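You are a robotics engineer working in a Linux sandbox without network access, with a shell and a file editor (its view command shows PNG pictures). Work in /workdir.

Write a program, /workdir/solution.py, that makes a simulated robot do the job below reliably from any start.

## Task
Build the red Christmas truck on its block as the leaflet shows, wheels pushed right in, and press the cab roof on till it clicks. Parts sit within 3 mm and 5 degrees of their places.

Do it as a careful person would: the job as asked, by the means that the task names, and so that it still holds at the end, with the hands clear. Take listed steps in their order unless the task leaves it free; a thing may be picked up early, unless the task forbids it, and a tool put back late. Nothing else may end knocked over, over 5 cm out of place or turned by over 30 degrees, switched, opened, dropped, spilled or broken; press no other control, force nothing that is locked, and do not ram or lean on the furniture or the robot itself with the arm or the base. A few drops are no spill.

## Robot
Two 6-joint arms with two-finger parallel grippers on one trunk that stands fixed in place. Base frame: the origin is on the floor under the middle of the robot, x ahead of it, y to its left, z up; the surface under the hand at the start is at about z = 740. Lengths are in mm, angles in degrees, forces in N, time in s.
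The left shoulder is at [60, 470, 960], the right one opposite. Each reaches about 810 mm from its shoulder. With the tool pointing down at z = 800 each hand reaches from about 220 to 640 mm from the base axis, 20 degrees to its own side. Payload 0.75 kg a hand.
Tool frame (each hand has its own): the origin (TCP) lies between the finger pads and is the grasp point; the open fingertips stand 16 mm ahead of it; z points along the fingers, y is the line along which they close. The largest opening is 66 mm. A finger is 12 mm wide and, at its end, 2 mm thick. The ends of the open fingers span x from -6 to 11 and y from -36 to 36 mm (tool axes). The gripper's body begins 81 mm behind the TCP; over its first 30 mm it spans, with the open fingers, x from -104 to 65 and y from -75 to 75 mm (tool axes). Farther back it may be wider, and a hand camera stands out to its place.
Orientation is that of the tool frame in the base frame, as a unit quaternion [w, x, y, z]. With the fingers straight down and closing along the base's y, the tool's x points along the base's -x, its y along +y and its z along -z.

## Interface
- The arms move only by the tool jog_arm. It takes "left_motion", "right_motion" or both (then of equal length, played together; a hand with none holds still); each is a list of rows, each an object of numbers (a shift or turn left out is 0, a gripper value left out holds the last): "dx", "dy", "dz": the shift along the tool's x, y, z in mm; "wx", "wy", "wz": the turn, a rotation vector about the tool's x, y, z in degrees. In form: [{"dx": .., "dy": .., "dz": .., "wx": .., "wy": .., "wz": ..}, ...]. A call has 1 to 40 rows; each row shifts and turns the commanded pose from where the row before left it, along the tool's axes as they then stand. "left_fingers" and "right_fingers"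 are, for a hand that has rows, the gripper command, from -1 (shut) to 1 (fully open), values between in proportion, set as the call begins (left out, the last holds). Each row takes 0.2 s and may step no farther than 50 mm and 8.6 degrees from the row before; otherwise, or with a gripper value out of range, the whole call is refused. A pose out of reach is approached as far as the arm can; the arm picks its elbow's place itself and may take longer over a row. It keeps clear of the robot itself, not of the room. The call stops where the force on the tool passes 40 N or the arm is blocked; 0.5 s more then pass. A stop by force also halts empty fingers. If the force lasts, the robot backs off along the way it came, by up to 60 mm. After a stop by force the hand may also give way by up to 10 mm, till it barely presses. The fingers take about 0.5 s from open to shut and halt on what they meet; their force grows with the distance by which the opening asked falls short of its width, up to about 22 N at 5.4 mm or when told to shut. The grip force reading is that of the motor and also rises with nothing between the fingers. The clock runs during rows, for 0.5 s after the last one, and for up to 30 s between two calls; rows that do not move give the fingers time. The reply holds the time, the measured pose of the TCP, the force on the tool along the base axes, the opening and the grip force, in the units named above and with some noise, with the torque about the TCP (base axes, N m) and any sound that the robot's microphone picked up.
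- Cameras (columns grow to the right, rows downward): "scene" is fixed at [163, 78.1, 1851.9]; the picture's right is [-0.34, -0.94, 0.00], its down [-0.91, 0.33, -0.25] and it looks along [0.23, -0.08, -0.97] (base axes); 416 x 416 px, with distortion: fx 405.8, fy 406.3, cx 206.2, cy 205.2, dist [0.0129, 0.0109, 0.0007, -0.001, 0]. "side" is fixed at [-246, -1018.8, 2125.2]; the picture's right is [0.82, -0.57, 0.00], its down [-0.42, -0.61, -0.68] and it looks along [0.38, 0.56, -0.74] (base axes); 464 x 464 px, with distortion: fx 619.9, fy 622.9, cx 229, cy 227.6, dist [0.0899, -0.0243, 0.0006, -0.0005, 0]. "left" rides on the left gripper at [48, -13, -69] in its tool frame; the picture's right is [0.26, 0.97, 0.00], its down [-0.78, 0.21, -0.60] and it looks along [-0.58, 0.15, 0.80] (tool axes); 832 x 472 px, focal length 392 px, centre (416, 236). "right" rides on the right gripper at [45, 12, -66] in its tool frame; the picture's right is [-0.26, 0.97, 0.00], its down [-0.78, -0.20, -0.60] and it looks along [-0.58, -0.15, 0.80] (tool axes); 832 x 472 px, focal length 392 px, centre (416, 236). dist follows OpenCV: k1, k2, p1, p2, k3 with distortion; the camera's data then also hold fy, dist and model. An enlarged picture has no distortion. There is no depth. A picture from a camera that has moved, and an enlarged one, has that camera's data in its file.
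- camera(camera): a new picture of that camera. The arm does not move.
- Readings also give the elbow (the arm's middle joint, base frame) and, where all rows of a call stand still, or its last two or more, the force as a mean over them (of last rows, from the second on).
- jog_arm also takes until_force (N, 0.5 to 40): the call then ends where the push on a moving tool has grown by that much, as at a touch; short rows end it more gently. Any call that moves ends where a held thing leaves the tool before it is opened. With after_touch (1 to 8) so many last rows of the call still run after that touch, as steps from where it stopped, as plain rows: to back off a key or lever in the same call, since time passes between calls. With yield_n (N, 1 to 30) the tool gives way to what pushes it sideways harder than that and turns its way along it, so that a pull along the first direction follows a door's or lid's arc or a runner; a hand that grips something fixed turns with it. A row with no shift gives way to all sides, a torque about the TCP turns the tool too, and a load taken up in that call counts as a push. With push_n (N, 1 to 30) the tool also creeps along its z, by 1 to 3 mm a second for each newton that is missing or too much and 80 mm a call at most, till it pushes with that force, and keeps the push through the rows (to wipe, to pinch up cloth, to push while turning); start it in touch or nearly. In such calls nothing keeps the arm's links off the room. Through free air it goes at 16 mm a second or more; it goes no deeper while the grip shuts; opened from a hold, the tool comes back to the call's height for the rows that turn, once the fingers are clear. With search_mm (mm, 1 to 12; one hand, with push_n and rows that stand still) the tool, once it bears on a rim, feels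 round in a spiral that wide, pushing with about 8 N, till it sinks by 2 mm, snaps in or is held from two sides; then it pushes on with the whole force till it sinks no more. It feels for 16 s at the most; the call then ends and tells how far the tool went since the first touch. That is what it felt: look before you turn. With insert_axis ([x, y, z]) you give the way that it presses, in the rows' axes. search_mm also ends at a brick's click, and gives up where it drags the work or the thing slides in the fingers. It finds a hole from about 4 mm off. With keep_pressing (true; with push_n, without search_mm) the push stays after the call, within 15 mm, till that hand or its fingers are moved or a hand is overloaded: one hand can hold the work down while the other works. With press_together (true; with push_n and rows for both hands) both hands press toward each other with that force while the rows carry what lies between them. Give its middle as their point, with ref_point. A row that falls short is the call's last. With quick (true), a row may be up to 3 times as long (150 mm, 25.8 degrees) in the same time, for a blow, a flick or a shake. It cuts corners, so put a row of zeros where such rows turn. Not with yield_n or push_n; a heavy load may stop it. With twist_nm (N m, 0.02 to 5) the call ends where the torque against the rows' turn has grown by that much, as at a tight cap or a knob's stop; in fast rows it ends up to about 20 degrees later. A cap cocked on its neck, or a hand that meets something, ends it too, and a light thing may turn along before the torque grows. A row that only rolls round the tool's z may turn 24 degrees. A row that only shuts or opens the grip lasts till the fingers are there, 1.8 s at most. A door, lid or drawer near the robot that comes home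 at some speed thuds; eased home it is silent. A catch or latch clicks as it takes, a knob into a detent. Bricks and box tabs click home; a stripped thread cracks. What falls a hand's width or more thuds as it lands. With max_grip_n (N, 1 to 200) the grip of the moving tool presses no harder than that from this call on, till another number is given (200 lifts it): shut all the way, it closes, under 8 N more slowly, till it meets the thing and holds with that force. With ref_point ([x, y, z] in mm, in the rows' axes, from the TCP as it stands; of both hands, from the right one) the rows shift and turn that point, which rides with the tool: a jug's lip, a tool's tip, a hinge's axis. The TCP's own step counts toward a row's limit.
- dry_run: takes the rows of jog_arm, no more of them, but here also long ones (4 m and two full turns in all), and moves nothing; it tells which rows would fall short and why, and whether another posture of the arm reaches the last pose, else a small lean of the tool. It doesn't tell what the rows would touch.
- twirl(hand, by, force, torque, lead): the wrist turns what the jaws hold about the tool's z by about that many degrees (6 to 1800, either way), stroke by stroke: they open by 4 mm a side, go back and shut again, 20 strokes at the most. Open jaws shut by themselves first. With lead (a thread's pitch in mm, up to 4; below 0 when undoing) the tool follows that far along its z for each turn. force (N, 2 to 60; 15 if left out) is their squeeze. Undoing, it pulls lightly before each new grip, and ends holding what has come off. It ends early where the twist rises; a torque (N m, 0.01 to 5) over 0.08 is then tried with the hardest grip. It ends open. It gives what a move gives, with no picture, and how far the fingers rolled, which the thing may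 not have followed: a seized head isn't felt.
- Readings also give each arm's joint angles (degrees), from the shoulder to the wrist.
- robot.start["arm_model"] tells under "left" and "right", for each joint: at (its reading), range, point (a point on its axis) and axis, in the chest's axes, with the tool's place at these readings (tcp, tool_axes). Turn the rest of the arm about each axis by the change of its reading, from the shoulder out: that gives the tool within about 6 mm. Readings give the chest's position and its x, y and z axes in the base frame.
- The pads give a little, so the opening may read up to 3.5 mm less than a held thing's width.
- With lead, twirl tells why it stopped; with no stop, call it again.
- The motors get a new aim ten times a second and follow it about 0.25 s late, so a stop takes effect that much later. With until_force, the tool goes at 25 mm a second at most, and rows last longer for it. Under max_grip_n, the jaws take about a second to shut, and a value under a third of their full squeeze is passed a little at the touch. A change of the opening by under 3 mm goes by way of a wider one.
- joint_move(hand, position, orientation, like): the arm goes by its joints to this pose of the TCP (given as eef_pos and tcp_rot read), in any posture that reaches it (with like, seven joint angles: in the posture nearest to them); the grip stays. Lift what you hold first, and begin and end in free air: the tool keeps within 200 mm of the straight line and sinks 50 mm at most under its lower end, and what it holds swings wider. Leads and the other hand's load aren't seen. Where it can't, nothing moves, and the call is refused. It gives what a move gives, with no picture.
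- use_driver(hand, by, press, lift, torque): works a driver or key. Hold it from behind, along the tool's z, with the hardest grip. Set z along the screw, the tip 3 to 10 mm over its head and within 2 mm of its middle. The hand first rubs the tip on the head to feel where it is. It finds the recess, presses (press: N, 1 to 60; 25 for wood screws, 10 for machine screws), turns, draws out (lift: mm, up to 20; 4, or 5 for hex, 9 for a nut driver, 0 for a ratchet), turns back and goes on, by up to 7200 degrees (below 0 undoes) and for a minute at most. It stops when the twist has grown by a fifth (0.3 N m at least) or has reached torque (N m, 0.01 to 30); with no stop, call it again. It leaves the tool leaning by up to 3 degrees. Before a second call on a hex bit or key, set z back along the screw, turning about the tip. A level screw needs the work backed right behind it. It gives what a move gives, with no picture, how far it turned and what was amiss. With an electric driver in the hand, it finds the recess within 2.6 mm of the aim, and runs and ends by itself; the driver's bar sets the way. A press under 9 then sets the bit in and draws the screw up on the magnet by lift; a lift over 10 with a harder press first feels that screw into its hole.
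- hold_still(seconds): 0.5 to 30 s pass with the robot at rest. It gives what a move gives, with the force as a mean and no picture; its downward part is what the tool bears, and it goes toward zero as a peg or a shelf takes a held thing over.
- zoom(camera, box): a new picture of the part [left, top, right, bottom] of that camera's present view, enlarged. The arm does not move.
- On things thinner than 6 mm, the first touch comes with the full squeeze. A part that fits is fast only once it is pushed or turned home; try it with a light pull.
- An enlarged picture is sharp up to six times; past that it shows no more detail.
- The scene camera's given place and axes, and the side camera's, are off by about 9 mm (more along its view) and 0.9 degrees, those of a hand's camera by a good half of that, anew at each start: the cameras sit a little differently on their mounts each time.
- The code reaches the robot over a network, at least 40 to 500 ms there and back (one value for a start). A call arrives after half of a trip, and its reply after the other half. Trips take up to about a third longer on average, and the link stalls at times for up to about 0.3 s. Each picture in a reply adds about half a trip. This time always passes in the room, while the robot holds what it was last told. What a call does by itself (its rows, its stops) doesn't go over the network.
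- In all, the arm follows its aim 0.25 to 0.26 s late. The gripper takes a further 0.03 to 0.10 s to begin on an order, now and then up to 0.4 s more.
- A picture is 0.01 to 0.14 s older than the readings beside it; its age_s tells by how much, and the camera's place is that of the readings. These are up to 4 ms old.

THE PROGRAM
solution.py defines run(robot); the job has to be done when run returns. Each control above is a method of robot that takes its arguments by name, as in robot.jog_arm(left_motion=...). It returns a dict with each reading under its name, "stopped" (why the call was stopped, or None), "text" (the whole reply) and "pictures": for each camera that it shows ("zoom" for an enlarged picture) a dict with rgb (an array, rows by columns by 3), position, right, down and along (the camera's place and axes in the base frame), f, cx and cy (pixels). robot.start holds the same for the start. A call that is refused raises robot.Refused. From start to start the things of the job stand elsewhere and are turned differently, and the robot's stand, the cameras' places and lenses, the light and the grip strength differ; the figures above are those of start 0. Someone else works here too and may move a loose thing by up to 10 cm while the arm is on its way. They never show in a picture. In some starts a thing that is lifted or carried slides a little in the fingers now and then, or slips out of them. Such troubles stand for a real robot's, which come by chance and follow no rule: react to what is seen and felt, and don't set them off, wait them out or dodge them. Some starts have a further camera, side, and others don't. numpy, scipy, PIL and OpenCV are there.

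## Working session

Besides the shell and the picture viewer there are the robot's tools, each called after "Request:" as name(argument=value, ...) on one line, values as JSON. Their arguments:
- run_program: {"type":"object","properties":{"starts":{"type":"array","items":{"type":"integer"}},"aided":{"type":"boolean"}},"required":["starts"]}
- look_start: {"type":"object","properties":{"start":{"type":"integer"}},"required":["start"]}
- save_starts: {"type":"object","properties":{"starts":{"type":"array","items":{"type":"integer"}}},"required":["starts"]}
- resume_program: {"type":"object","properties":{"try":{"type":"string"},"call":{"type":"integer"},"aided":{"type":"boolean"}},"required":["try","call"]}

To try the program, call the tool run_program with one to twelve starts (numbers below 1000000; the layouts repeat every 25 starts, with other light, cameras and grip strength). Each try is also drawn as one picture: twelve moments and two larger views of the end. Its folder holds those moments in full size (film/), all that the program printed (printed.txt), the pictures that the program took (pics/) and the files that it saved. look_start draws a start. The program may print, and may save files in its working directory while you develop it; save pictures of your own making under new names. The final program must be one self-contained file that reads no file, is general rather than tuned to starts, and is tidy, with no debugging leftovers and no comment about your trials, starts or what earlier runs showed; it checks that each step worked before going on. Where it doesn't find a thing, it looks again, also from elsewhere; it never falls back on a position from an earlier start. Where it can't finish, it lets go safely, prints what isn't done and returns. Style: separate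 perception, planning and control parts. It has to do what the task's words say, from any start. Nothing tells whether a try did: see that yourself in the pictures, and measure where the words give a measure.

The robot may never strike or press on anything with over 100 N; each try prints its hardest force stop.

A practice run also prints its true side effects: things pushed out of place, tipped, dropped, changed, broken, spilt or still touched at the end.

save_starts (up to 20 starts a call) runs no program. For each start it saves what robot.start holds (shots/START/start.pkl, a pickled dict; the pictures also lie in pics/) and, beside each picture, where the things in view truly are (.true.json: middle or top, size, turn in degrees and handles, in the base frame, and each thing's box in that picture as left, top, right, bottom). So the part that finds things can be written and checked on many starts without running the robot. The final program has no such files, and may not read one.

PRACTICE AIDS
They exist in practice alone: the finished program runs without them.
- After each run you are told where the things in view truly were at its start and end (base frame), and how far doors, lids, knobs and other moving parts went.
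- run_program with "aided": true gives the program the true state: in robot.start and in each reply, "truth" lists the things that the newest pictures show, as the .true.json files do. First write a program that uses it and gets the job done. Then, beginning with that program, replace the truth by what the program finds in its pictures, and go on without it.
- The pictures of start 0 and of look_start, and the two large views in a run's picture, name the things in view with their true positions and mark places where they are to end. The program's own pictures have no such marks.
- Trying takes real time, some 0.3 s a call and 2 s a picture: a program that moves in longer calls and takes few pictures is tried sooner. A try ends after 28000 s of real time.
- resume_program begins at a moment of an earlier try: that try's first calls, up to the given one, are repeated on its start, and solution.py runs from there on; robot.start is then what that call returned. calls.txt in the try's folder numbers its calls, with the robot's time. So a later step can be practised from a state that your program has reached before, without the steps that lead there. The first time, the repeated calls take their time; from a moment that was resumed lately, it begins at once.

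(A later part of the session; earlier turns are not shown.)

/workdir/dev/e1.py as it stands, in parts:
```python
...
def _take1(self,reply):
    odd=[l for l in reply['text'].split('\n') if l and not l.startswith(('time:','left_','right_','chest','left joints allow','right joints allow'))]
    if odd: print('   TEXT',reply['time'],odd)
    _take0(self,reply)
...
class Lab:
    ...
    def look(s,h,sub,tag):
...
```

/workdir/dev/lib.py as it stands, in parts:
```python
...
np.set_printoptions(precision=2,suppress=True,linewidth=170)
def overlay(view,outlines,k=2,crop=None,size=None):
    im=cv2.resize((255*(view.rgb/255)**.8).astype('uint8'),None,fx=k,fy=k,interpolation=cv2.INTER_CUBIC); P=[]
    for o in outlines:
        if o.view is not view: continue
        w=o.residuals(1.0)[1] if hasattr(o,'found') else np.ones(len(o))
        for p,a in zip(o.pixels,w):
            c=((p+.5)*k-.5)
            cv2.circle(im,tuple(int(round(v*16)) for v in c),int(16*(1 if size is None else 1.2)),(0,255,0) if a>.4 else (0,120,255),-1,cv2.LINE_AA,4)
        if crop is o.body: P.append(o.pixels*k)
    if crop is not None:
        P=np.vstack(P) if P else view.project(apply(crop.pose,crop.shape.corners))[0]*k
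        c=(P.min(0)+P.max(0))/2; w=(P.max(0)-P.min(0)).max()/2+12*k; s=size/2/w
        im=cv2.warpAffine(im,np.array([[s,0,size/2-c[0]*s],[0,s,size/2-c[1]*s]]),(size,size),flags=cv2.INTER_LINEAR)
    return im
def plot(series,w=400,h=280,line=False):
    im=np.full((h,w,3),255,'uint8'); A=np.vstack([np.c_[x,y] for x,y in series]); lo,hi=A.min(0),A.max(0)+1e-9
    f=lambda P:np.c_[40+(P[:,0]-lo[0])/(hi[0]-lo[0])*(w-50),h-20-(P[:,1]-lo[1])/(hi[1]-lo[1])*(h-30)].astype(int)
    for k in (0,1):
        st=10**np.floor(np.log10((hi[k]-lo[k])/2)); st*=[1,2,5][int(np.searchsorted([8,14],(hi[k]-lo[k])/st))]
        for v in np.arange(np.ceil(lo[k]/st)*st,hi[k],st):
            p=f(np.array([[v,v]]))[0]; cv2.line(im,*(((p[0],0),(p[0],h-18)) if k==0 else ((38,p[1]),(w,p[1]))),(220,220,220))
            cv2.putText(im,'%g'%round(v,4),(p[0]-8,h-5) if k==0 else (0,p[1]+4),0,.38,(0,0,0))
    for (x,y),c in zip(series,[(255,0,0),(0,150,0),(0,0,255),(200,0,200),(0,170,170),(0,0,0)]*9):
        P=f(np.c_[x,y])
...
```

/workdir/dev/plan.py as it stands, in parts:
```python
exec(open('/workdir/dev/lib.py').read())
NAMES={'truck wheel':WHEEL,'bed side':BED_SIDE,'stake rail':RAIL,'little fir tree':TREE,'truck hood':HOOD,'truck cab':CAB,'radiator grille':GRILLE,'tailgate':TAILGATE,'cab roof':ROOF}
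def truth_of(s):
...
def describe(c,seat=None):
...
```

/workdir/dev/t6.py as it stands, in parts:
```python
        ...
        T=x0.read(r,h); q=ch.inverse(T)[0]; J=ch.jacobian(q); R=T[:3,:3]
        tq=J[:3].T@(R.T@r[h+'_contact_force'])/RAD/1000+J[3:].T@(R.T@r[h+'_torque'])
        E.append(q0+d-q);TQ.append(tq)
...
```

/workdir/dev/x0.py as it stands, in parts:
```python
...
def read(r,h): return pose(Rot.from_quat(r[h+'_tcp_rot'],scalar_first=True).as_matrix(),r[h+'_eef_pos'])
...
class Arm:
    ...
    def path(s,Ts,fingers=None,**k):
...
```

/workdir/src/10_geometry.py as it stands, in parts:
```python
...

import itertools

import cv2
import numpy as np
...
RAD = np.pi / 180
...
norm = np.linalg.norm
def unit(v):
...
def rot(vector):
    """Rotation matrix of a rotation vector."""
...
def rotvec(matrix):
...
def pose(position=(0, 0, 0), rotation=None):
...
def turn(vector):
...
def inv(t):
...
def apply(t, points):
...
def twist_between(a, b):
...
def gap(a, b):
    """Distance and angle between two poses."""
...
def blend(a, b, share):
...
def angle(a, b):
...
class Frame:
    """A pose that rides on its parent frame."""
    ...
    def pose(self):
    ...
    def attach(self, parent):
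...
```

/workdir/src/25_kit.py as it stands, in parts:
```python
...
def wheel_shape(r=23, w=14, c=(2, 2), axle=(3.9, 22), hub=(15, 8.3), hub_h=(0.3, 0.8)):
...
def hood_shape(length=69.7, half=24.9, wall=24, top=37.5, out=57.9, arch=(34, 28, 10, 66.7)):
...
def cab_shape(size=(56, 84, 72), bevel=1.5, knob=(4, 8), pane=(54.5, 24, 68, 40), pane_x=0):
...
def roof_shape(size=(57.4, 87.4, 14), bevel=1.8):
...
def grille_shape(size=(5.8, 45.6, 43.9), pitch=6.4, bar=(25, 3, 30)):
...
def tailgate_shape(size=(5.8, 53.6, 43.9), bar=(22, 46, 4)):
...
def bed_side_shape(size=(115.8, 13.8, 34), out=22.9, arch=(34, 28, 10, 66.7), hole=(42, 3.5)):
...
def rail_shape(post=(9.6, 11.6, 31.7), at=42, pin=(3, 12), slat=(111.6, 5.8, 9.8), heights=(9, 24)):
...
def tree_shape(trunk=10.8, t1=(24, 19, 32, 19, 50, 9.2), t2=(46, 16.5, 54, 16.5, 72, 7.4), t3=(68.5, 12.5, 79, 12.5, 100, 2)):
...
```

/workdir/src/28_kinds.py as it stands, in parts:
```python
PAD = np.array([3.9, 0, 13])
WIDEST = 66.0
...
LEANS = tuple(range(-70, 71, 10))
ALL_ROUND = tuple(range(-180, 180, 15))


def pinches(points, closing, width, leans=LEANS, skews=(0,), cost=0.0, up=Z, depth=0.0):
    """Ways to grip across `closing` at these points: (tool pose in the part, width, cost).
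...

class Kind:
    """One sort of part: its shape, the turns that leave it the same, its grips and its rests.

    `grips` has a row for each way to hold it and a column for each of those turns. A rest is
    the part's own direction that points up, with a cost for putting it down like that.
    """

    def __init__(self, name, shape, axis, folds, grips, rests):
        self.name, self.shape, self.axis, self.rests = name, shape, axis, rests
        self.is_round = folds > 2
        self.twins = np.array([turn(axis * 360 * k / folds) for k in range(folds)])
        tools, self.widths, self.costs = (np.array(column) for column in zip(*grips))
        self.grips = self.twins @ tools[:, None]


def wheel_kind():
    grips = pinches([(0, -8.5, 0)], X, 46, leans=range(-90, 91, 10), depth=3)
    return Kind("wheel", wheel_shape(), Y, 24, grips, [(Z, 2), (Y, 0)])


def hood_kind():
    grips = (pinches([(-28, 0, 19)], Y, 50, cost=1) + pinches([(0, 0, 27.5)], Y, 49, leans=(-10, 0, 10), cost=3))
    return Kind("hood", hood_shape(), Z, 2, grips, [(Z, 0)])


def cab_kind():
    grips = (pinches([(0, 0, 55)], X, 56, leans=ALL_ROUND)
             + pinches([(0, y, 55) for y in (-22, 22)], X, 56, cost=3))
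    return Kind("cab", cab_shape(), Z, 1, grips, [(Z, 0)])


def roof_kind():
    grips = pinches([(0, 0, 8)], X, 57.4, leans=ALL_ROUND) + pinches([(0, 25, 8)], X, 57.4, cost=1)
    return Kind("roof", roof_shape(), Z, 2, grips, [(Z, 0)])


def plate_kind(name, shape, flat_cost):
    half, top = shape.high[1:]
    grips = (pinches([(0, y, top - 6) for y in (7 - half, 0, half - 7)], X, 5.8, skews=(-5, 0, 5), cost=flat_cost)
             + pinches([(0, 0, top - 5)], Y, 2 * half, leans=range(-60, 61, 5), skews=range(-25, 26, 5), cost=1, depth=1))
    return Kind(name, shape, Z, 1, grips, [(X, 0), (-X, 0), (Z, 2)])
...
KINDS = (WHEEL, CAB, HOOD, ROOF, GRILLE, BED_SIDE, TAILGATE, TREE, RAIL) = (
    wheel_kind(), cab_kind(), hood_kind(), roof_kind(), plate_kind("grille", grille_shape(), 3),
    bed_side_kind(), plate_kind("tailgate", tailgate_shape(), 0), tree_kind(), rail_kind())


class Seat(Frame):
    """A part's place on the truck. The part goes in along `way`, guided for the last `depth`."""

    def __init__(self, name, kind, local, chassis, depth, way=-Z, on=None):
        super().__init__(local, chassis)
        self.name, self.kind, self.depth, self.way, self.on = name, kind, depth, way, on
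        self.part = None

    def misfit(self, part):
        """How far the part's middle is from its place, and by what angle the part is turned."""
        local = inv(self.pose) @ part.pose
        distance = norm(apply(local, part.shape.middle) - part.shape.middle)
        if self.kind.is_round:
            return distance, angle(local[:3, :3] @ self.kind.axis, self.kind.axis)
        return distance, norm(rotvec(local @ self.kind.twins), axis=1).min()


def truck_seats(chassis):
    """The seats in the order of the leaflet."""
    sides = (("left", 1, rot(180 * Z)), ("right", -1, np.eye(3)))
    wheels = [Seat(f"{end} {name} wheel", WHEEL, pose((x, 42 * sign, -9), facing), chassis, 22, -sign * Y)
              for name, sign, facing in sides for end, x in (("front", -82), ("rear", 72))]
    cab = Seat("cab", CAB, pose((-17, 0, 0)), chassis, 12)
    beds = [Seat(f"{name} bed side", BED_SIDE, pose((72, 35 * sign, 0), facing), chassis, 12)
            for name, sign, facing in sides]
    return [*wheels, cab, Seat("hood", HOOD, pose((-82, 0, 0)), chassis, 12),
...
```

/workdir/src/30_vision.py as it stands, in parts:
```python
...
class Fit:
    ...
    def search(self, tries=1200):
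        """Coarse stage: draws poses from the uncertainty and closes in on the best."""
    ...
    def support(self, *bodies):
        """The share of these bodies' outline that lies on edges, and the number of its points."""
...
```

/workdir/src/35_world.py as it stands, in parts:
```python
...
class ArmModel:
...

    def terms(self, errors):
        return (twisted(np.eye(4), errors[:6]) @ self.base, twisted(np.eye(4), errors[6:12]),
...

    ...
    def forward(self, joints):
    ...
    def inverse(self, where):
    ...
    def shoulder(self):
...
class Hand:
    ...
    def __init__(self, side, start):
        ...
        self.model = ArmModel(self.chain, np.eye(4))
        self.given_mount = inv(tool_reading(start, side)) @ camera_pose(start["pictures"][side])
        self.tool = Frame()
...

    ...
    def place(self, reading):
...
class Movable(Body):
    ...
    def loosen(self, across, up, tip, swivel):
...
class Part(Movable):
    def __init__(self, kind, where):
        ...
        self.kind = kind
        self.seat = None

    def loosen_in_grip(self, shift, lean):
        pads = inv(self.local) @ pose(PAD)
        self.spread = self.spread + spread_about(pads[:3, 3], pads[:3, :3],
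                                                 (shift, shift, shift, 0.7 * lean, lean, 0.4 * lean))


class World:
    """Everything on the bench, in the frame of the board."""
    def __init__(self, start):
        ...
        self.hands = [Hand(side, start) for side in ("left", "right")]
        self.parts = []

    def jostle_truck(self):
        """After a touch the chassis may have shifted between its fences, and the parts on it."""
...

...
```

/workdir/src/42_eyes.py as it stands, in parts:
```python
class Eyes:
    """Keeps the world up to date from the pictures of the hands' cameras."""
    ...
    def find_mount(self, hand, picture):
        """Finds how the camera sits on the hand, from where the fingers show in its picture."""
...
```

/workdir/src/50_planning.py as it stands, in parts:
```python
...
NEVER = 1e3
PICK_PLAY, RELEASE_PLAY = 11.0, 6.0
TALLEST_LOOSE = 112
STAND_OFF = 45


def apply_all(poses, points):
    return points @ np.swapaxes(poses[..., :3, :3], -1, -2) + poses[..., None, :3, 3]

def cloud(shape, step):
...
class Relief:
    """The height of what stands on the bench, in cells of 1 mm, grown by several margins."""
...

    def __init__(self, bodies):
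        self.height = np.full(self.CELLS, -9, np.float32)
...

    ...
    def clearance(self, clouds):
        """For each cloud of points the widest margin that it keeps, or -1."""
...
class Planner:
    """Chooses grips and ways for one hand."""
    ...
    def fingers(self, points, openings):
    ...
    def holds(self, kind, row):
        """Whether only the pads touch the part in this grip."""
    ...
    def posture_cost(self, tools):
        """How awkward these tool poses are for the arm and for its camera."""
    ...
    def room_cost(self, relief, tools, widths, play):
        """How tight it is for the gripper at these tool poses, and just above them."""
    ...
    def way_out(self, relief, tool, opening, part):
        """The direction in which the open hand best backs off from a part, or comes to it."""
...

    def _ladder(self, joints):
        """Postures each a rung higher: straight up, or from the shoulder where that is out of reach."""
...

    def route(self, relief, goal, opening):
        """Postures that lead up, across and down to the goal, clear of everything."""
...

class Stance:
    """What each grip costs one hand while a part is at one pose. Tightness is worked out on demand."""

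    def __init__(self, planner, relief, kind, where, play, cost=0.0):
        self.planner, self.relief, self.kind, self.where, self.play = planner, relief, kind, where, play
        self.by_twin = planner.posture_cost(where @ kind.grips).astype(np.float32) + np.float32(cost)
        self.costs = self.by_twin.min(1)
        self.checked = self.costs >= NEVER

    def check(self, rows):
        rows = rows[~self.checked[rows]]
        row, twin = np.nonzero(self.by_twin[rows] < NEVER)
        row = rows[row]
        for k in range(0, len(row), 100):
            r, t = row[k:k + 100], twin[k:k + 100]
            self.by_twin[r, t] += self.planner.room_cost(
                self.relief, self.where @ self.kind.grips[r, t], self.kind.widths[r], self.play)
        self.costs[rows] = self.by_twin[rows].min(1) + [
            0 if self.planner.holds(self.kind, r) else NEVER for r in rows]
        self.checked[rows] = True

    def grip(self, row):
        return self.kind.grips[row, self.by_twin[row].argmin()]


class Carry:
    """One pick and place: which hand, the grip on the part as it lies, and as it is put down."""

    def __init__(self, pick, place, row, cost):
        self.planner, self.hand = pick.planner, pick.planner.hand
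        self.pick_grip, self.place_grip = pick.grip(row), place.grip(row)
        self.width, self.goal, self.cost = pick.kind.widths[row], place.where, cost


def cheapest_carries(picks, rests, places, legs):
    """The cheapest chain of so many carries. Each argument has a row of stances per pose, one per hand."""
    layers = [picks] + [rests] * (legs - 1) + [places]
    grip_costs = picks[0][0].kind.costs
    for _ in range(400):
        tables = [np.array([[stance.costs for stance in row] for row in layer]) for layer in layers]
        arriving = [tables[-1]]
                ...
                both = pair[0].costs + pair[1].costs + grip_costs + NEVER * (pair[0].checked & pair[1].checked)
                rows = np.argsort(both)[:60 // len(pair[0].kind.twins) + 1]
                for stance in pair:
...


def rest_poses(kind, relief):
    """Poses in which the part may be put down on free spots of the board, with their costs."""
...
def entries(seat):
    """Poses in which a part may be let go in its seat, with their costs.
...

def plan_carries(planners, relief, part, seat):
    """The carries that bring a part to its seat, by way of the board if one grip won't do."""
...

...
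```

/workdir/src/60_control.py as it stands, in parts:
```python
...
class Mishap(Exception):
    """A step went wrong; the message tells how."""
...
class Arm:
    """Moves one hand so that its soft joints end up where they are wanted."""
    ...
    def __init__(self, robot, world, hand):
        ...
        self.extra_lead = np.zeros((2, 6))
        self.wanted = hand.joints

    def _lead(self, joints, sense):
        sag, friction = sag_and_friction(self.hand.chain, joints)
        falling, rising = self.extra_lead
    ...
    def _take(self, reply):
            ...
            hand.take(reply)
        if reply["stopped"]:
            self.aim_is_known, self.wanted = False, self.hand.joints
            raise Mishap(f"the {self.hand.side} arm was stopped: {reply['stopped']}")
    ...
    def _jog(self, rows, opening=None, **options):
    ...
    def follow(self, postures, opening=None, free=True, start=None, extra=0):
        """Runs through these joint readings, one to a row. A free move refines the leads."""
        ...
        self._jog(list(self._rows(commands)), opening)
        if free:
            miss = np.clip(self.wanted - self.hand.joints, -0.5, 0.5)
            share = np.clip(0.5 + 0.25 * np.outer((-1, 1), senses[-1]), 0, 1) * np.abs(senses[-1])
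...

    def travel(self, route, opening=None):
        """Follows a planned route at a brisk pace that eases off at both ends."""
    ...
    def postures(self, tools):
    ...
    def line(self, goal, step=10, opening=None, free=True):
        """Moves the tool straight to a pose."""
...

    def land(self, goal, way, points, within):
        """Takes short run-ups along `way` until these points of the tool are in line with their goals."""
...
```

Request:
run_program(starts=[1,12], aided=true)

```text
start 1: the program ran to its end; ended at 97 s after 51 calls; force stops 0; side effects: none; picture: runs/017_start1/film.png
truly, at the start (base frame, mm): truck wheel middle [312.0, 100.0, 771.0], turned 89.0 degrees; truck wheel middle [427.0, 83.0, 771.0], turned 114.0 degrees; bed side middle [546.0, 68.0, 766.0], turned -58.0 degrees; stake rail middle [525.0, 145.0, 775.0], turned 0.0 degrees; little fir tree middle [642.0, 243.0, 790.0], turned 95.0 degrees; truck wheel middle [290.0, -174.0, 771.0], turned 0.0 degrees; truck wheel middle [397.0, -195.0, 771.0], turned 116.0 degrees; bed side middle [500.0, -180.0, 766.0], turned 0.0 degrees; stake rail middle [597.0, -372.0, 762.0], turned 167.0 degrees; little fir tree middle [469.0, -296.0, 799.0], turned -169.0 degrees; truck hood middle [294.0, 203.0, 768.0], turned -164.0 degrees; truck cab middle [380.0, -290.0, 789.0], turned 0.0 degrees; radiator grille middle [400.0, 195.0, 773.0], turned 0.0 degrees; tailgate middle [470.0, 210.0, 773.0], turned 0.0 degrees; cab roof middle [290.0, -335.0, 756.0], turned -91.0 degrees; truck chassis middle [422.0, -50.0, 781.0], turned 0.0 degrees
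truly, at the end (base frame, mm): truck wheel middle [312.0, 100.0, 771.0], turned 89.0 degrees; truck wheel middle [427.0, 83.0, 771.0], turned 114.0 degrees; bed side middle [551.0, 64.0, 766.0], turned -56.0 degrees; stake rail middle [525.0, 145.0, 775.0], turned 0.0 degrees; little fir tree middle [642.0, 243.0, 790.0], turned 95.0 degrees; truck wheel middle [290.0, -174.0, 771.0], turned 0.0 degrees; truck wheel middle [397.0, -195.0, 771.0], turned 115.0 degrees; bed side middle [500.0, -180.0, 766.0], turned 0.0 degrees; stake rail middle [597.0, -372.0, 762.0], turned 167.0 degrees; little fir tree middle [469.0, -296.0, 799.0], turned -169.0 degrees; truck hood middle [294.0, 203.0, 768.0], turned -164.0 degrees; truck cab middle [380.0, -290.0, 789.0], turned 0.0 degrees; radiator grille middle [400.0, 195.0, 773.0], turned 0.0 degrees; tailgate middle [470.0, 210.0, 773.0], turned 0.0 degrees; cab roof middle [290.0, -335.0, 756.0], turned -91.0 degrees; truck chassis middle [422.0, -50.0, 781.0], turned 0.0 degrees
   0.0 L1 start b0.81 0.8s 
   0.0 L2 start b0.79 0.8s 
  13.1 == bed 29 20 4.0
  26.4 shut 14.0 [-4.1  1.5 -4.  -0.1 -0.6  0.4]
  28.3 L3 lift b0.45 0.1s True 0.69 [-0.1  4.2 -0.4  6.3  0.2  4.2]
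  31.5 L4 later 13.7 b0.47 0.1s True 0.70 [-0.   0.2 -0.   0.2  0.1  0.1]
  47.7 L5 back b0.50 0.1s True 0.72 [ 0.  -0.2 -0.1 -0.1 -0.2  0.3]
  47.7 == bed 30 30 7.0
   TEXT 56.6 ['stopped in row 2 (left hand): the held thing left the tool; the commanded pose is now the measured one']
the left arm was stopped: stopped in row 2 (left hand): the held thing left the tool; the commanded pose is now the measured one
  59.3 L6 lost b0.63 0.1s True 0.76 [1.  1.6 0.6 0.4 0.2 0.3]
  59.3 == bed end 15 5.0
  75.8 shut 13.1 [-0.8 -0.2  0.2  0.1 -0.1 -0.1]
  77.6 L7 lift b0.66 0.2s True 0.65 [-0.5  4.1  2.3 -9.6  1.1 -9.5]
  80.9 L8 later 13.1 b0.67 0.1s True 0.66 [ 0.  -0.3 -0.1 -0.4 -0.1 -0. ]
  97.2 L9 back b0.79 0.1s True 0.75 [ 3.8  0.3  0.7  0.1 -0.3  1.4]
  97.2 == fender 3002.0

start 12: the program ran to its end; ended at 143 s after 68 calls; force stops 1, the hardest at 40 N; side effects: none; picture: runs/017_start12/film.png
truly, at the start (base frame, mm): truck wheel middle [268.0, 175.0, 771.0], turned -15.0 degrees; truck wheel middle [431.0, 178.0, 771.0], turned 20.0 degrees; bed side middle [521.0, 166.0, 766.0], turned -124.0 degrees; stake rail middle [606.0, 100.0, 762.0], turned -91.0 degrees; little fir tree middle [520.0, 346.0, 799.0], turned -83.0 degrees; truck wheel middle [238.0, -70.0, 762.0], turned -82.0 degrees; truck wheel middle [370.0, -74.0, 771.0], turned 0.0 degrees; bed side middle [474.0, -70.0, 766.0], turned 137.0 degrees; stake rail middle [578.0, -70.0, 771.0], turned 99.0 degrees; little fir tree middle [556.0, -247.0, 799.0], turned -10.0 degrees; truck hood middle [318.0, 302.0, 768.0], turned -44.0 degrees; truck cab middle [431.0, -233.0, 789.0], turned -55.0 degrees; radiator grille middle [400.0, 295.0, 773.0], turned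 0.0 degrees; tailgate middle [470.0, 310.0, 773.0], turned 0.0 degrees; cab roof middle [290.0, -190.0, 756.0], turned 0.0 degrees; truck chassis middle [422.0, 50.0, 781.0], turned 0.0 degrees
truly, at the end (base frame, mm): truck wheel middle [268.0, 175.0, 771.0], turned -15.0 degrees; truck wheel middle [431.0, 178.0, 771.0], turned 20.0 degrees; bed side middle [521.0, 166.0, 766.0], turned -124.0 degrees; stake rail middle [595.0, 101.0, 755.0], turned -93.0 degrees; little fir tree middle [520.0, 346.0, 799.0], turned -83.0 degrees; truck wheel middle [238.0, -70.0, 762.0], turned -82.0 degrees; truck wheel middle [370.0, -74.0, 771.0], turned 0.0 degrees; bed side middle [474.0, -70.0, 766.0], turned 137.0 degrees; stake rail middle [578.0, -70.0, 771.0], turned 99.0 degrees; little fir tree middle [556.0, -247.0, 799.0], turned -10.0 degrees; truck hood middle [318.0, 302.0, 768.0], turned -44.0 degrees; truck cab middle [431.0, -233.0, 789.0], turned -55.0 degrees; radiator grille middle [400.0, 295.0, 773.0], turned 0.0 degrees; tailgate middle [473.0, 311.0, 773.0], turned 0.0 degrees; cab roof middle [290.0, -190.0, 756.0], turned 0.0 degrees; truck chassis middle [423.0, 49.0, 781.0], turned 0.0 degrees
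   0.0 L1 start b0.81 0.9s 
   0.0 L2 start b0.77 0.7s 
  13.0 == tail edge 25 3.0
  31.9 shut 0.0 [-1.   2.9 -1.9 -0.3 -0.1  0. ]
  33.8 L3 lift b0.79 0.2s True 0.46 [  5.  -18.7  -1.7 -20.1  -2.3  -0.4]
  37.2 L4 later 0.0 b0.79 0.2s True 0.43 [ 2.2 -7.3  4.2 -6.3 -0.8 -1. ]
  50.3 L5 back b0.81 0.2s True 0.81 [-0.6  3.2 -1.2  0.4  8.1  0.2]
  50.3 == tail edge 20 2.0
  60.0 shut 56.3 [-0.5  1.3  0.4 -0.  -0.  -0.1]
  62.0 L6 lift b0.80 0.2s True 0.65 [ 0.5  3.1 -3.   5.1  0.8 -0.3]
  65.3 L7 later 54.9 b0.80 0.2s True 0.67 [-0.2  0.6 -1.   0.1  0.   0. ]
  81.2 L8 back b0.79 0.2s True 0.78 [ 0.5  0.   0.1  1.4 -0.5 -0.4]
  81.2 == rail 25 4.0
 101.2 shut 4.9 [-0.5  0.9  0.9 -0.1 -0.1  0.1]
 103.2 L9 lift b0.81 0.2s True 0.48 [ 0.3  6.8 -0.3 17.1  0.3  9. ]
 106.7 L10 later 4.9 b0.80 0.2s True 0.47 [ 0.2 -0.1  0.5 -0.5 -0.9 -0.1]
 124.1 L11 back b0.78 0.2s True 0.44 [ -1.7 -13.6  11.1   0.8 -15.5  -2.4]
 124.1 == post 5.0
   TEXT 139.9 ['stops so far: 1, the hardest at 40 N', 'stopped in row 6 (left hand): the force on the tool passed its limit at 40 N (the readings are from after the stop); the commanded pose is now the measured one']
the left arm was stopped: stopped in row 6 (left hand): the force on the tool passed its limit at 40 N (the readings are from after the stop); the commanded pose is now the measured one
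   TEXT 142.9 ['stops so far: 1, the hardest at 40 N']
 142.9 L12 lost b0.78 0.2s False 0.18 [-0.  0.  0.  0.  0.  0.]
```

```bash
cd /workdir
python - <<'EOF'
exec(open('/workdir/dev/plan.py').read().split("if __name__")[0])
for s in range(25):
    T=truth_of(s); c=[t for t in T if t['name']=='radiator grille'][0]['centre']; K=np.array([c[0]+25,c[1]-245,749])
    print(s,K[:2],'; '.join(f"{t['name'].split()[-1]} {(np.array(t['centre'])-K)[:2].astype(int).tolist()} y{t['yaw']:.0f} t{t['tilt']:.0f} z{t['foot_top_z'][0]-749:.0f}" for t in T if t['name'] in NAMES and (t['tilt'] or (K[0]>500 and (t['foot_top_z'][0]<748 or abs(t['centre'][0]-K[0])>150 or abs(t['centre'][1]-K[1])>280)))))
EOF
```

```text
0 [425. -50.] tree [174, 385] y8 t94 z-17; tree [272, -290] y-92 t96 z-17
1 [425. -50.] 
2 [475.  50.] rail [116, -336] y165 t64 z-13; tree [222, -148] y-76 t70 z-24
3 [425.  50.] rail [185, 180] y98 t101 z-9; rail [77, -284] y-91 t90 z-5
4 [525.   0.] tree [191, 299] y60 t0 z-9; wheel [-178, -131] y-98 t0 z-9; tree [233, -251] y80 t87 z-17
5 [425. 100.] 
6 [475.   0.] 
7 [525.  50.] tree [190, 298] y44 t0 z-9; wheel [-169, -179] y-157 t0 z0; rail [163, -301] y66 t0 z-9; tree [51, -296] y-43 t0 z0; hood [-136, 282] y49 t0 z0
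8 [525. -50.] wheel [-160, -130] y-150 t0 z0; rail [201, -321] y-109 t0 z-9; cab [-11, -281] y-56 t0 z0
9 [475. -50.] 
10 [475. -50.] 
11 [475. -50.] rail [97, 162] y-5 t57 z-3
12 [425.  50.] 
13 [525. -50.] wheel [-166, 94] y173 t0 z0; tree [151, 302] y-154 t0 z0; wheel [-152, -135] y75 t0 z0; rail [145, -178] y32 t100 z-2
14 [425.   0.] rail [182, -154] y-94 t107 z-9
15 [475.  50.] 
16 [425.   0.] wheel [-204, -84] y-84 t90 z-9
17 [475. 100.] rail [178, -152] y94 t90 z0; tree [147, -405] y10 t96 z-24
18 [425.  50.] side [198, -29] y-96 t90 z-9
19 [525.   0.] tree [187, 273] y72 t0 z-9; rail [215, -317] y136 t108 z-9; tree [93, -294] y47 t0 z0; cab [-17, -283] y147 t0 z0
20 [475.  50.] wheel [-34, 92] y98 t45 z-9; tree [273, -289] y102 t96 z-23
21 [475. -50.] 
22 [425.  50.] rail [89, -325] y-6 t90 z-10; roof [-166, -324] y178 t8 z-9
23 [425.   0.] 
24 [475.   0.] rail [200, 321] y1 t97 z-9
```

```bash
cd /workdir && python - <<'EOF'
p='src/28_kinds.py'; s=open(p).read()
a=s.index("class Kind:"); b=s.index("KINDS = ")
s=s[:a]+'''class Kind:
    """One sort of part: its shape, the turns that leave it the same, its grips and its rests.

    `grips` has a row for each way to hold it and a column for each of those turns. A thin part
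    squares itself up between the pads, so `takes` adds columns in which it is taken askew. A
    rest is the part's own direction that points up, with a cost for putting it down like that.
    `button` is where a fingertip may press it home.
    """

    def __init__(self, name, shape, axis, folds, grips, rests, button, askew=(0,)):
        self.name, self.shape, self.axis, self.rests, self.button = name, shape, axis, rests, button
        self.is_round = folds > 2
        self.twins = np.array([turn(axis * 360 * k / folds) for k in range(folds)])
        tools, self.widths, self.costs = (np.array(column) for column in zip(*grips))
        self.grips = self.twins @ tools[:, None]
        self.takes = np.hstack([self.grips @ pose(PAD, rot(skew * X)) @ pose(-PAD) for skew in askew])
        self.take_costs = np.repeat(0.4 * np.abs(askew), folds)


def wheel_kind():
    grips = pinches([(0, -8.5, 0)], X, 46, leans=range(-90, 91, 10), depth=3)
    grips = [(tool, width, 4 * abs(tool[1, 2] - 0.4)) for tool, width, _ in grips]
    return Kind("wheel", wheel_shape(), Y, 24, grips, [(Z, 2), (Y, 0)], (0, -15, 0))


def hood_kind():
    grips = (pinches([(-28, 0, 19)], Y, 50, cost=1)
             + pinches([(0, 0, 27.5)], Y, 49, leans=(-10, 0, 10), cost=8))
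    return Kind("hood", hood_shape(), Z, 2, grips, [(Z, 0)], (0, 0, 37.5), (0, -10, 10))


def cab_kind():
    grips = (pinches([(0, 0, 55)], X, 56, leans=ALL_ROUND)
             + pinches([(0, y, 55) for y in (-22, 22)], X, 56, cost=3))
    return Kind("cab", cab_shape(), Z, 1, grips, [(Z, 0)], (0, 0, 80), (0, -10, 10))


def roof_kind():
    grips = (pinches([(0, 0, 8)], X, 57.4, leans=ALL_ROUND)
             + pinches([(0, 25, 8)], X, 57.4, cost=3))
    return Kind("roof", roof_shape(), Z, 2, grips, [(Z, 0)], (0, 0, 14))


def plate_kind(name, shape):
    half, top = shape.high[1:]
    corners = [(0, y, top - 5) for y in (7 - half, 0, half - 7)]
    grips = (pinches(corners, X, 5.8, leans=FINE_LEANS, skews=SKEWS)
             + pinches([(0, 0, top - 6)], Y, 2 * half, skews=(-10, 0, 10), cost=1))
    return Kind(name, shape, Z, 1, grips, [(X, 0), (-X, 0), (Z, 2)], (0, 0, top))


def bed_side_kind():
    grips = pinches([(0, -15, 5)], X, 62.5, leans=range(20, 71, 10), cost=8)
    for x in (-50, -38, 0, 38, 50):
        grips += pinches([(x, 0, 26 if x else 30)], Y, 13.8, leans=FINE_LEANS, skews=SKEWS,
                         cost=(x / 45) ** 2)
    return Kind("bed side", bed_side_shape(), Z, 1, grips, [(Z, 0)], (0, 0, 34), ASKEW)


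def rail_kind():
    grips = (pinches([(42, 3, 31)], X, 9.6, leans=range(-70, -19, 10), cost=8)
             + pinches([(42, -3, 31)], X, 9.6, leans=range(20, 71, 10), cost=8)
             + pinches([(42, 0, 25)], Y, 11.6, leans=FINE_LEANS, skews=SKEWS, cost=1))
    for x in (0, 26):
        grips += pinches([(x, 0, 24)], Y, 5.8, leans=FINE_LEANS, skews=SKEWS, cost=x / 50)
    return Kind("stake rail", rail_shape(), Z, 2, grips, [(Z, 2), (Y, 0)], (0, 0, 29), ASKEW)


def tree_kind():
    grips = (pinches([(0, 0, 50)], X, 33, leans=range(0, 121, 10), depth=5)
             + pinches([(0, 0, 74)], X, 25, leans=range(0, 121, 10), depth=5, cost=1))
    return Kind("tree", tree_shape(), Z, 24, grips, [(Z, 0)], None)


'''+s[b:]
s=s.replace("ALL_ROUND = tuple(range(-180, 180, 15))\n","FINE_LEANS = tuple(range(-65, 66, 5))\nALL_ROUND = tuple(range(-180, 180, 15))\nSKEWS, ASKEW = (-5, 0, 5), (0, -10, 10, -20, 20)\n")
s=s.replace('grille_shape(), 3)','grille_shape())').replace('tailgate_shape(), 0)','tailgate_shape())')
a=s.index("class Seat(Frame):"); b=s.index("def truck_seats")
s=s[:a]+'''class Seat(Frame):
    """A part's place on the truck. The part goes in along `way`, guided for the last `depth`."""

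    def __init__(self, name, kind, local, chassis, depth, on=None):
        super().__init__(local, chassis)
        self.name, self.kind, self.depth, self.on = name, kind, depth, on
        self.on_host = None if on is None else inv(on.local) @ local
        self.part, self.is_done, self.presses = None, False, 0

    @property
    def way(self):
        return self.pose[:3, :3] @ (Y if self.kind is WHEEL else -Z)

    def misfit(self, where):
        """For a part at this pose: how far it stands proud, how far aside, and how far turned."""
        local, middle = inv(self.pose) @ where, self.kind.shape.middle
        offset = apply(where, middle) - apply(self.pose, middle)
        if self.kind.is_round:
            turned = angle(local[:3, :3] @ self.kind.axis, self.kind.axis)
        else:
            turned = norm(rotvec(local @ self.kind.twins), axis=1).min()
        return -offset @ self.way, norm(np.cross(offset, self.way)), turned


'''+s[b:]
s=s.replace("chassis, 22, -sign * Y)","chassis, 22)")
open(p,'w').write(s)

p='src/35_world.py'; s=open(p).read()
s=s.replace('''        self.seat = None

    def loosen_in_grip''','''        self.seat = None
        self.failed_grips = []

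    def relabel(self, twin):
        """Turns its axes in a way that leaves the part the same."""
        back = np.kron(np.eye(2), twin[:3, :3].T)
        self.local, self.spread = self.local @ twin, back @ self.spread @ back.T

    def loosen_in_grip''')
s=s.replace('''    def jostle_truck(self):''','''    def seat_part(self, seat, part):
        part.attach(seat.parent)
        seat.part, part.seat, seat.presses = part, seat, 0
        for other in self.seats:
            if other.on is seat:
                other.parent, other.local = part, other.on_host

    def unseat(self, part):
        if part.seat:
            part.seat.part, part.seat.is_done, part.seat = None, False, None
        part.attach(None)

    def shift_board(self, motion):
        """The board has moved like this, so all that isn't on it moves the other way."""
        for body in (self.table, self.divider, self.leaflet, self.scene_camera):
            body.local = inv(motion) @ body.local
        for part in self.loose:
            if np.any(np.abs(part.middle[:2]) > self.board.shape.high[:2]):
                part.local = inv(motion) @ part.local
            part.loosen(3, 1, 2, 3)
        for hand in self.hands:
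            hand.model.start_over(inv(motion))
            hand.place(hand.chain.forward(hand.joints))

    @property
    def loose(self):
        return [part for part in self.parts if part.parent is None]

    def jostle_truck(self):''')
s=s.replace("        self.parts = []\n","        self.scene_camera = Frame()\n        self.parts = []\n")
s=s.replace('''    def terms(self, errors):''','''    def start_over(self, motion):
        """Moves the base, and keeps of what was learnt only the present estimate."""
        self.base = motion @ self.terms(self.errors)[0]
        self.errors[:6] = 0
        self.covariance, self.sightings = np.diag(self.SPREAD ** 2) / 16, []

    def terms(self, errors):''')
open(p,'w').write(s)

p='src/50_planning.py'; s=open(p).read()
s=s.replace('''    def _ladder(self, joints):''','''    def way_in(self, relief, tool):
        """The nearest offset from this pose at which the hand and its load have room all round."""
        offsets = np.array([(x, y, z) for z in range(10, 130, 10) for x in (0, -7, 7) for y in (0, -7, 7)])
        tools = np.array([pose(offset) @ tool for offset in offsets])
        room = self.room(relief, tools, self.hand.opening, self.hand.held)
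        return offsets[np.argmin(norm(offsets, axis=1) + 30 * np.maximum(5 - room, 0)
                                 + NEVER * (self.hand.model.inverse(tools)[1] < 0))]

    def best_of(self, relief, tools, opening, costs=0.0, play=0.0):
        """The index of the easiest of these tool poses, or None."""
        costs = costs + self.posture_cost(tools)
        chosen = np.argsort(costs)[:150]
        chosen = chosen[costs[chosen] < NEVER]
        if not len(chosen):
            return None
        costs = costs[chosen] + self.room_cost(relief, tools[chosen], np.full(len(chosen), opening), play)
        return chosen[costs.argmin()] if costs.min() < NEVER else None

    def best_goal(self, relief, goals):
        """The easiest of these poses for the part as it is held, or None."""
        part = self.hand.held
        if not goals:
            return None
        places, costs = (np.array(column) for column in zip(*goals))
        twins = part.kind.twins
        tools = (places[:, None] @ np.linalg.inv(part.local @ twins)).reshape(-1, 4, 4)
        best = self.best_of(relief, tools, self.hand.opening, np.repeat(costs, len(twins)), RELEASE_PLAY - 2)
        if best is None:
            return None
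        part.relabel(twins[best % len(twins)])
        return places[best // len(twins)]

    def pointing(self, relief, point, target, axis, wish, opening):
        """An easy pose that has a point of the tool at the target and an axis of it about as wished."""
        tools = pose(target) @ ATTITUDES @ pose(-point)
        best = self.best_of(relief, tools, opening, (angle(tools[:, :3, :3] @ axis, wish) / 12) ** 2
                            + np.abs(self.hand.model.inverse(tools)[0][:, 5] - self.hand.joints[5]) / 90)
        return None if best is None else tools[best]

    def _ladder(self, joints):''')
s=s.replace("STAND_OFF = 45\n",'''STAND_OFF = 45
ATTITUDES = np.array([turn(heading * Z) @ turn((180 - tilt) * Y) @ turn(roll * Z)
                      for tilt in range(0, 61, 10) for heading in range(0, 360 if tilt else 1, 20)
                      for roll in range(0, 360, 30)])
''')
a=s.index("class Stance:"); b=s.index("def cheapest_carries")
s=s[:a]+'''class Stance:
    """What each grip costs one hand while a part is at one pose. Tightness is worked out on demand."""

    def __init__(self, planner, relief, kind, where, cost, play, grips, lead_in=None):
        self.planner, self.relief, self.kind, self.where = planner, relief, kind, where
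        self.play, self.grips, self.lead_in = play, grips, lead_in
        self.by_twin = (planner.posture_cost(where @ grips) + cost).astype(np.float32)
        self.costs = self.by_twin.min(1)
        self.checked = self.costs >= NEVER

    def check(self, rows):
        rows = rows[~self.checked[rows]]
        row, twin = np.nonzero(self.by_twin[rows] < NEVER)
        row = rows[row]
        for k in range(0, len(row), 100):
            r, t = row[k:k + 100], twin[k:k + 100]
            tools = self.where @ self.grips[r, t]
            cost = self.planner.room_cost(self.relief, tools, self.kind.widths[r], self.play)
            if self.lead_in is not None:
                cost = np.maximum(cost, self.planner.room_cost(
                    self.relief, pose(self.lead_in) @ tools, self.kind.widths[r], self.play))
            self.by_twin[r, t] += cost
        self.costs[rows] = self.by_twin[rows].min(1) + [
            0 if self.planner.holds(self.kind, r) else NEVER for r in rows]
        self.checked[rows] = True

    def grip(self, row):
        return self.grips[row, self.by_twin[row].argmin()]


class Carry:
    """One pick and place: which hand, the grip on the part as it lies, and as it is put down."""

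    def __init__(self, pick, place, row, cost):
        self.hand = pick.planner.hand
        self.pick_grip, self.place_grip = pick.grip(row), place.grip(row)
        self.width, self.goal, self.cost = pick.kind.widths[row], place.where, cost


'''+s[b:]
s=s.replace("rows = np.argsort(both)[:60 // len(pair[0].kind.twins) + 1]","rows = np.argsort(both)[:80 // pair[0].grips.shape[1] + 1]")
a=s.index("def plan_carries")
s=s[:a]+'''def plan_carries(planners, relief, part, goals, lead_in=None):
    """The cost of bringing a part to one of the goals, and the carries that it takes.

    If one grip won't do, the part is put down on the board in between.
    """
    kind = part.kind

    def stances(poses, *more):
        return [[Stance(planner, relief, kind, where, cost, *more) for planner in planners]
                for where, cost in poses]

    take_costs = kind.take_costs
    for failed in part.failed_grips:
        apart = twist_between(failed, kind.takes.reshape(-1, 4, 4)).reshape(*kind.takes.shape[:2], 6)
        take_costs = take_costs + 6 * np.exp(-np.sum((apart / 20) ** 2, -1))
    picks = stances([(part.pose, take_costs)], PICK_PLAY, kind.takes)
    places = stances(goals, RELEASE_PLAY, kind.grips, lead_in)
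    plans, rests = [(NEVER, [])], None
    for legs in (1, 2, 3) if places else ():
        if any(cost < 14 * legs for cost, _ in plans):
            break
        if legs == 2:
            rests = stances(rest_poses(kind, relief), PICK_PLAY, kind.grips)
        carries = cheapest_carries(picks, rests, places, legs) if legs == 1 or rests else None
        if carries:
            plans.append((carries[0].cost + 8 * (legs - 1), carries))
    return min(plans, key=lambda plan: plan[0])


def plan_to_seat(planners, things, part, seat):
    relief = Relief([body for body in things if body is not part])
    lead_in = None
    if seat.kind is WHEEL:
        lead_in = -seat.way * (seat.depth + 6)
        tyre = cloud(WHEEL.shape, 5)
        tyre = apply(seat.pose, tyre[tyre[:, 1] < 0])
        if relief.clearance(np.array([tyre + share * lead_in for share in (0.3, 0.65, 1)])).min() < 2:
            return NEVER, []
    return plan_carries(planners, relief, part, entries(seat), lead_in)


def next_carry(planners, world, seat):
    """The part to move next for this seat, its carry, and whether that ends in the seat.

    A loose part that is in the way is first put aside. Returns None if nothing helps.
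    """
    spot = seat.pose[:3, 3]
    options = []
    for part in sorted((part for part in world.loose if part.kind is seat.kind),
                       key=lambda part: norm(part.middle - spot * (1, 4, 1))):
        cost, carries = plan_to_seat(planners, world.things, part, seat)
        options.append((cost + 4 * len(options), part, carries, len(carries) == 1))
        if cost < 16:
            break
    cost, wanted = min(options, key=lambda option: option[0])[:2]
    for other in world.loose if cost > 30 else ():
        if other is wanted or min(norm(other.middle - spot), norm(other.middle - wanted.middle)) > 150:
            continue
        things = [body for body in world.things if body is not other]
        then = plan_to_seat(planners, things, wanted, seat)[0]
        if then < min(cost - 12, NEVER):
            relief = Relief(things)
            away = [(where, extra) for where, extra in rest_poses(other.kind, relief)
                    if min(norm(where[:3, 3] - spot), norm(where[:3, 3] - wanted.middle)) > 120
                    and abs(where[1, 3]) > 115 and where[2, 2] > 0.9]
            first, carries = plan_carries(planners, relief, other, away)
            options.append((first + 8 + then, other, carries, False))
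    cost, part, carries, is_last = min(options, key=lambda option: option[0])
    return (part, carries[0], is_last) if cost < NEVER else None
'''
open(p,'w').write(s)

p='src/60_control.py'; s=open(p).read()
s=s.replace('''        self.wanted = hand.joints

    def _lead''','''        self.wanted = hand.joints
        self.heard_click = False

    def _lead''')
s=s.replace('''        if reply["stopped"]:
            self.aim_is_known''','''        self.heard_click |= bool(re.search(r"heard:.*(snap|click)", reply["text"]))
        if reply["stopped"]:
            self.aim_is_known''')
a=s.index("        if free:\n"); b=s.index("    def travel(")
s=s[:a]+'''        if free and self.miss() > 7:
            self.aim_is_known = False
        elif free:
            miss = np.clip(self.wanted - self.hand.joints, -0.5, 0.5)
            share = (0.4 + 0.2 * np.outer((-1, 1), senses[-1])) * np.abs(senses[-1])
            self.extra_lead = np.clip(self.extra_lead + share * miss, -0.8, 0.8)

    def miss(self):
        return gap(self.hand.model.forward(self.wanted), self.hand.tool.pose)[0]

'''+s[b:]
a=s.index("    def land(")
s=s[:a]+'''    def land(self, goal, way, points):
        """Takes short run-ups along `way` until these points of the tool are in line with their goals."""
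        joints, back = self.postures([goal, pose(-3 * way) @ goal])
        least = (0.15, 0.15, 0.15, 0.3, 0.3, 0.5)
        run_up = np.where(joints > back, 1, -1) * np.maximum(np.abs(joints - back), least)
        self.wanted = joints
        for within in (0.4, 0.5, 0.6, 0.7):
            miss = apply(self.hand.tool.pose, points) - apply(goal, points)
            if norm(np.cross(miss, way), axis=1).max() < within:
                break
            self.follow([joints - run_up, joints - 1.2 * run_up, joints - run_up / 2, joints])

    def creep(self, goal):
        """Goes on to a pose in short stages. Tells whether it got there without being held up."""
        start = self.hand.model.forward(self.wanted)
        way = unit(goal[:3, 3] - start[:3, 3])
        stages = int(gap(start, goal)[0] / 8.5) + 1
        for shares in np.linspace(0, 1, 4 * stages + 1)[1:].reshape(stages, 4):
            self.follow(self.postures([blend(start, goal, share) for share in shares]),
                        free=False, start=self.wanted)
            if (self.hand.model.forward(self.wanted) - self.hand.tool.pose)[:3, 3] @ way > 3.5:
                return False
        return True

    def push(self, force, point):
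        """Leans on what a point of the tool touches, through the give of the joints, and eases off."""
        joints = self.hand.joints
        force = force @ self.hand.tool.pose[:3, :3]
        jacobian = self.hand.chain.jacobian(joints)
        torques = (force @ jacobian[:3] / RAD + np.cross(point, force) @ jacobian[3:]) / 1000
        lead = self.GIVE * torques
        self.follow([joints + share * lead for share in (0.4, 0.8, 1)], free=False)
        self.relax()

    def relax(self):
        self.follow([self.hand.joints], free=False)

    def set_fingers(self, opening, rows=2, **options):
        self._jog([{"dx": 0.0}] * rows, opening, **options)

    def grip(self):
        self.set_fingers(0, max_grip_n=8)
        self.set_fingers(0, 1, max_grip_n=200)
'''
open(p,'w').write(s)
p='src/10_geometry.py'; s=open(p).read()
s=s.replace("import itertools\n","import itertools\nimport re\n"); open(p,'w').write(s)
EOF
cat > src/65_skills.py <<'EOF'


class Worker:
    """What one arm can do, guided by its camera: take, put down, fit and press."""

    HOVER = 3.0
    TRIALS = ((0, 0), (0, 0), (1.2, 0), (-1.2, 0), (0, 1.2), (0, -1.2))
    TIP = PAD + 3 * Z

    def __init__(self, robot, world, eyes, hand):
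        self.world, self.eyes, self.hand = world, eyes, hand
        self.arm, self.planner = Arm(robot, world, hand), Planner(hand)
        self.partner, self.is_parked = None, False

    def relief(self, *but):
        return Relief([body for body in self.world.things if body not in (*but, self.hand.held)])

    def _travel(self, goal, opening=None):
        relief = self.relief()
        for _ in range(2):
            widest = max(self.hand.opening, opening or 0)
            self.arm.travel(self.planner.route(relief, self.arm.postures(goal), widest), opening)
            if self.arm.miss() < 7:
                return
        raise Mishap(f"the {self.hand.side} arm fell short of its goal")

    def go(self, goal, opening=None):
        self.partner.park()
        self.is_parked = False
        self._travel(goal, opening)

    def park(self):
        """Waits beside the bench, out of the way and out of the scene camera's view."""
        if not self.is_parked:
            sign = self.hand.sign
            self._travel(pose(self.hand.model.shoulder + (270, 150 * sign, 40), rot(29 * sign * Z) @ rot(180 * Y)))
            self.is_parked = True

    def view(self, target, wish, subject):
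        """Looks at a point from about this direction. Tells whether the subject showed."""
        camera = self.hand.camera.local
        sight = camera[:3, :3] @ unit((0, -0.2, 1))
        goal = self.planner.pointing(self.relief(), camera[:3, 3] + 215 * sight, target, sight, wish, WIDEST)
        if goal is None:
            raise Mishap("there is no place to look from")
        self.go(goal, WIDEST)
        return self.eyes.look(self.hand, subject)

    def watch(self, shift=0.4, lean=1.0):
        """Measures how the held part sits in the fingers."""
        part = self.hand.held
        part.loosen_in_grip(shift, lean)
        if self.hand.opening < 2 or not self.eyes.look(self.hand, part):
            raise Mishap(f"the {part.name} isn't seen in the fingers")

    def pick(self, part, carry):
        hand, arm = self.hand, self.arm
        grip, opening = carry.pick_grip, min(carry.width + PICK_PLAY, WIDEST)
        planned = part.pose @ grip
        way = self.planner.way_out(self.relief(part), planned, opening, part)
        self.go(pose(STAND_OFF * way) @ planned, opening)
        for distance, step in ((18, 10), (0, 6)):
            part.loosen(0.7, 0.5, 0.5, 0.7)
            if not self.eyes.look(hand, part):
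                self.world.forget(part)
                raise Mishap(f"the {part.name} is no longer where it was")
            moved, turned = gap(planned, part.pose @ grip)
            if moved > 6 or turned > 7:
                raise Mishap(f"the {part.name} lies otherwise than it seemed")
            arm.line(pose(distance * way) @ part.pose @ grip, step, free=distance > 0)
        part.failed_grips.append(grip)
        part.loosen(2, 1, 3, 4)
        if 1.2 < arm.miss() < 4:
            arm.line(part.pose @ grip, free=False)
        if arm.miss() > 4:
            raise Mishap(f"the fingers met something on the way to the {part.name}")
        arm.grip()
        if not max(2, carry.width - 6) < hand.opening < carry.width + 6:
            raise Mishap(f"the fingers missed the {part.name}")
        if part.seat:
            self.world.jostle_truck()
        rise = 30 * Z if not part.seat else -part.seat.way * (part.seat.depth + 6)
        self.world.unseat(part)
        part.attach(hand.tool)
        hand.held = part
        arm.line(pose(rise) @ hand.tool.pose, 6)
        self.watch(1.5, 6)
        part.failed_grips.pop()

    def let_go(self, part, play=RELEASE_PLAY):
        hand = self.hand
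        opening = min(hand.opening + play, WIDEST)
        hand.held = None
        self.arm.set_fingers(opening)
        way = self.planner.way_out(self.relief(part), hand.tool.pose, opening, part)
        self.arm.line(pose(STAND_OFF * way) @ hand.tool.pose, 8)

    def put_down(self, wish=None):
        """Sets the held part down on the board, in the wished pose if the grip allows it."""
        part, relief = self.hand.held, self.relief()
        goal = None if wish is None else self.planner.best_goal(relief, [(wish, 0)])
        if goal is None:
            goal = self.planner.best_goal(relief, rest_poses(part.kind, relief))
        if goal is None:
            raise Mishap(f"there is no way to put the {part.name} down")
        self.go(pose(20 * Z) @ goal @ inv(part.local))
        self.watch()
        self.arm.line(pose(5 * Z) @ goal @ inv(part.local), 6)
        self.arm.creep(pose(-0.7 * Z) @ goal @ inv(part.local))
        part.attach(None)
        self.let_go(part, PICK_PLAY)
        part.loosen(1.5, 1, 2, 2)
        if not self.eyes.look(self.hand, part):
            self.world.forget(part)

    def fit(self, seat):
        """Brings the held part over its seat, lines it up by sight and slides it in."""
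        hand, arm, world, part = self.hand, self.arm, self.world, self.hand.held
        relief = self.relief()
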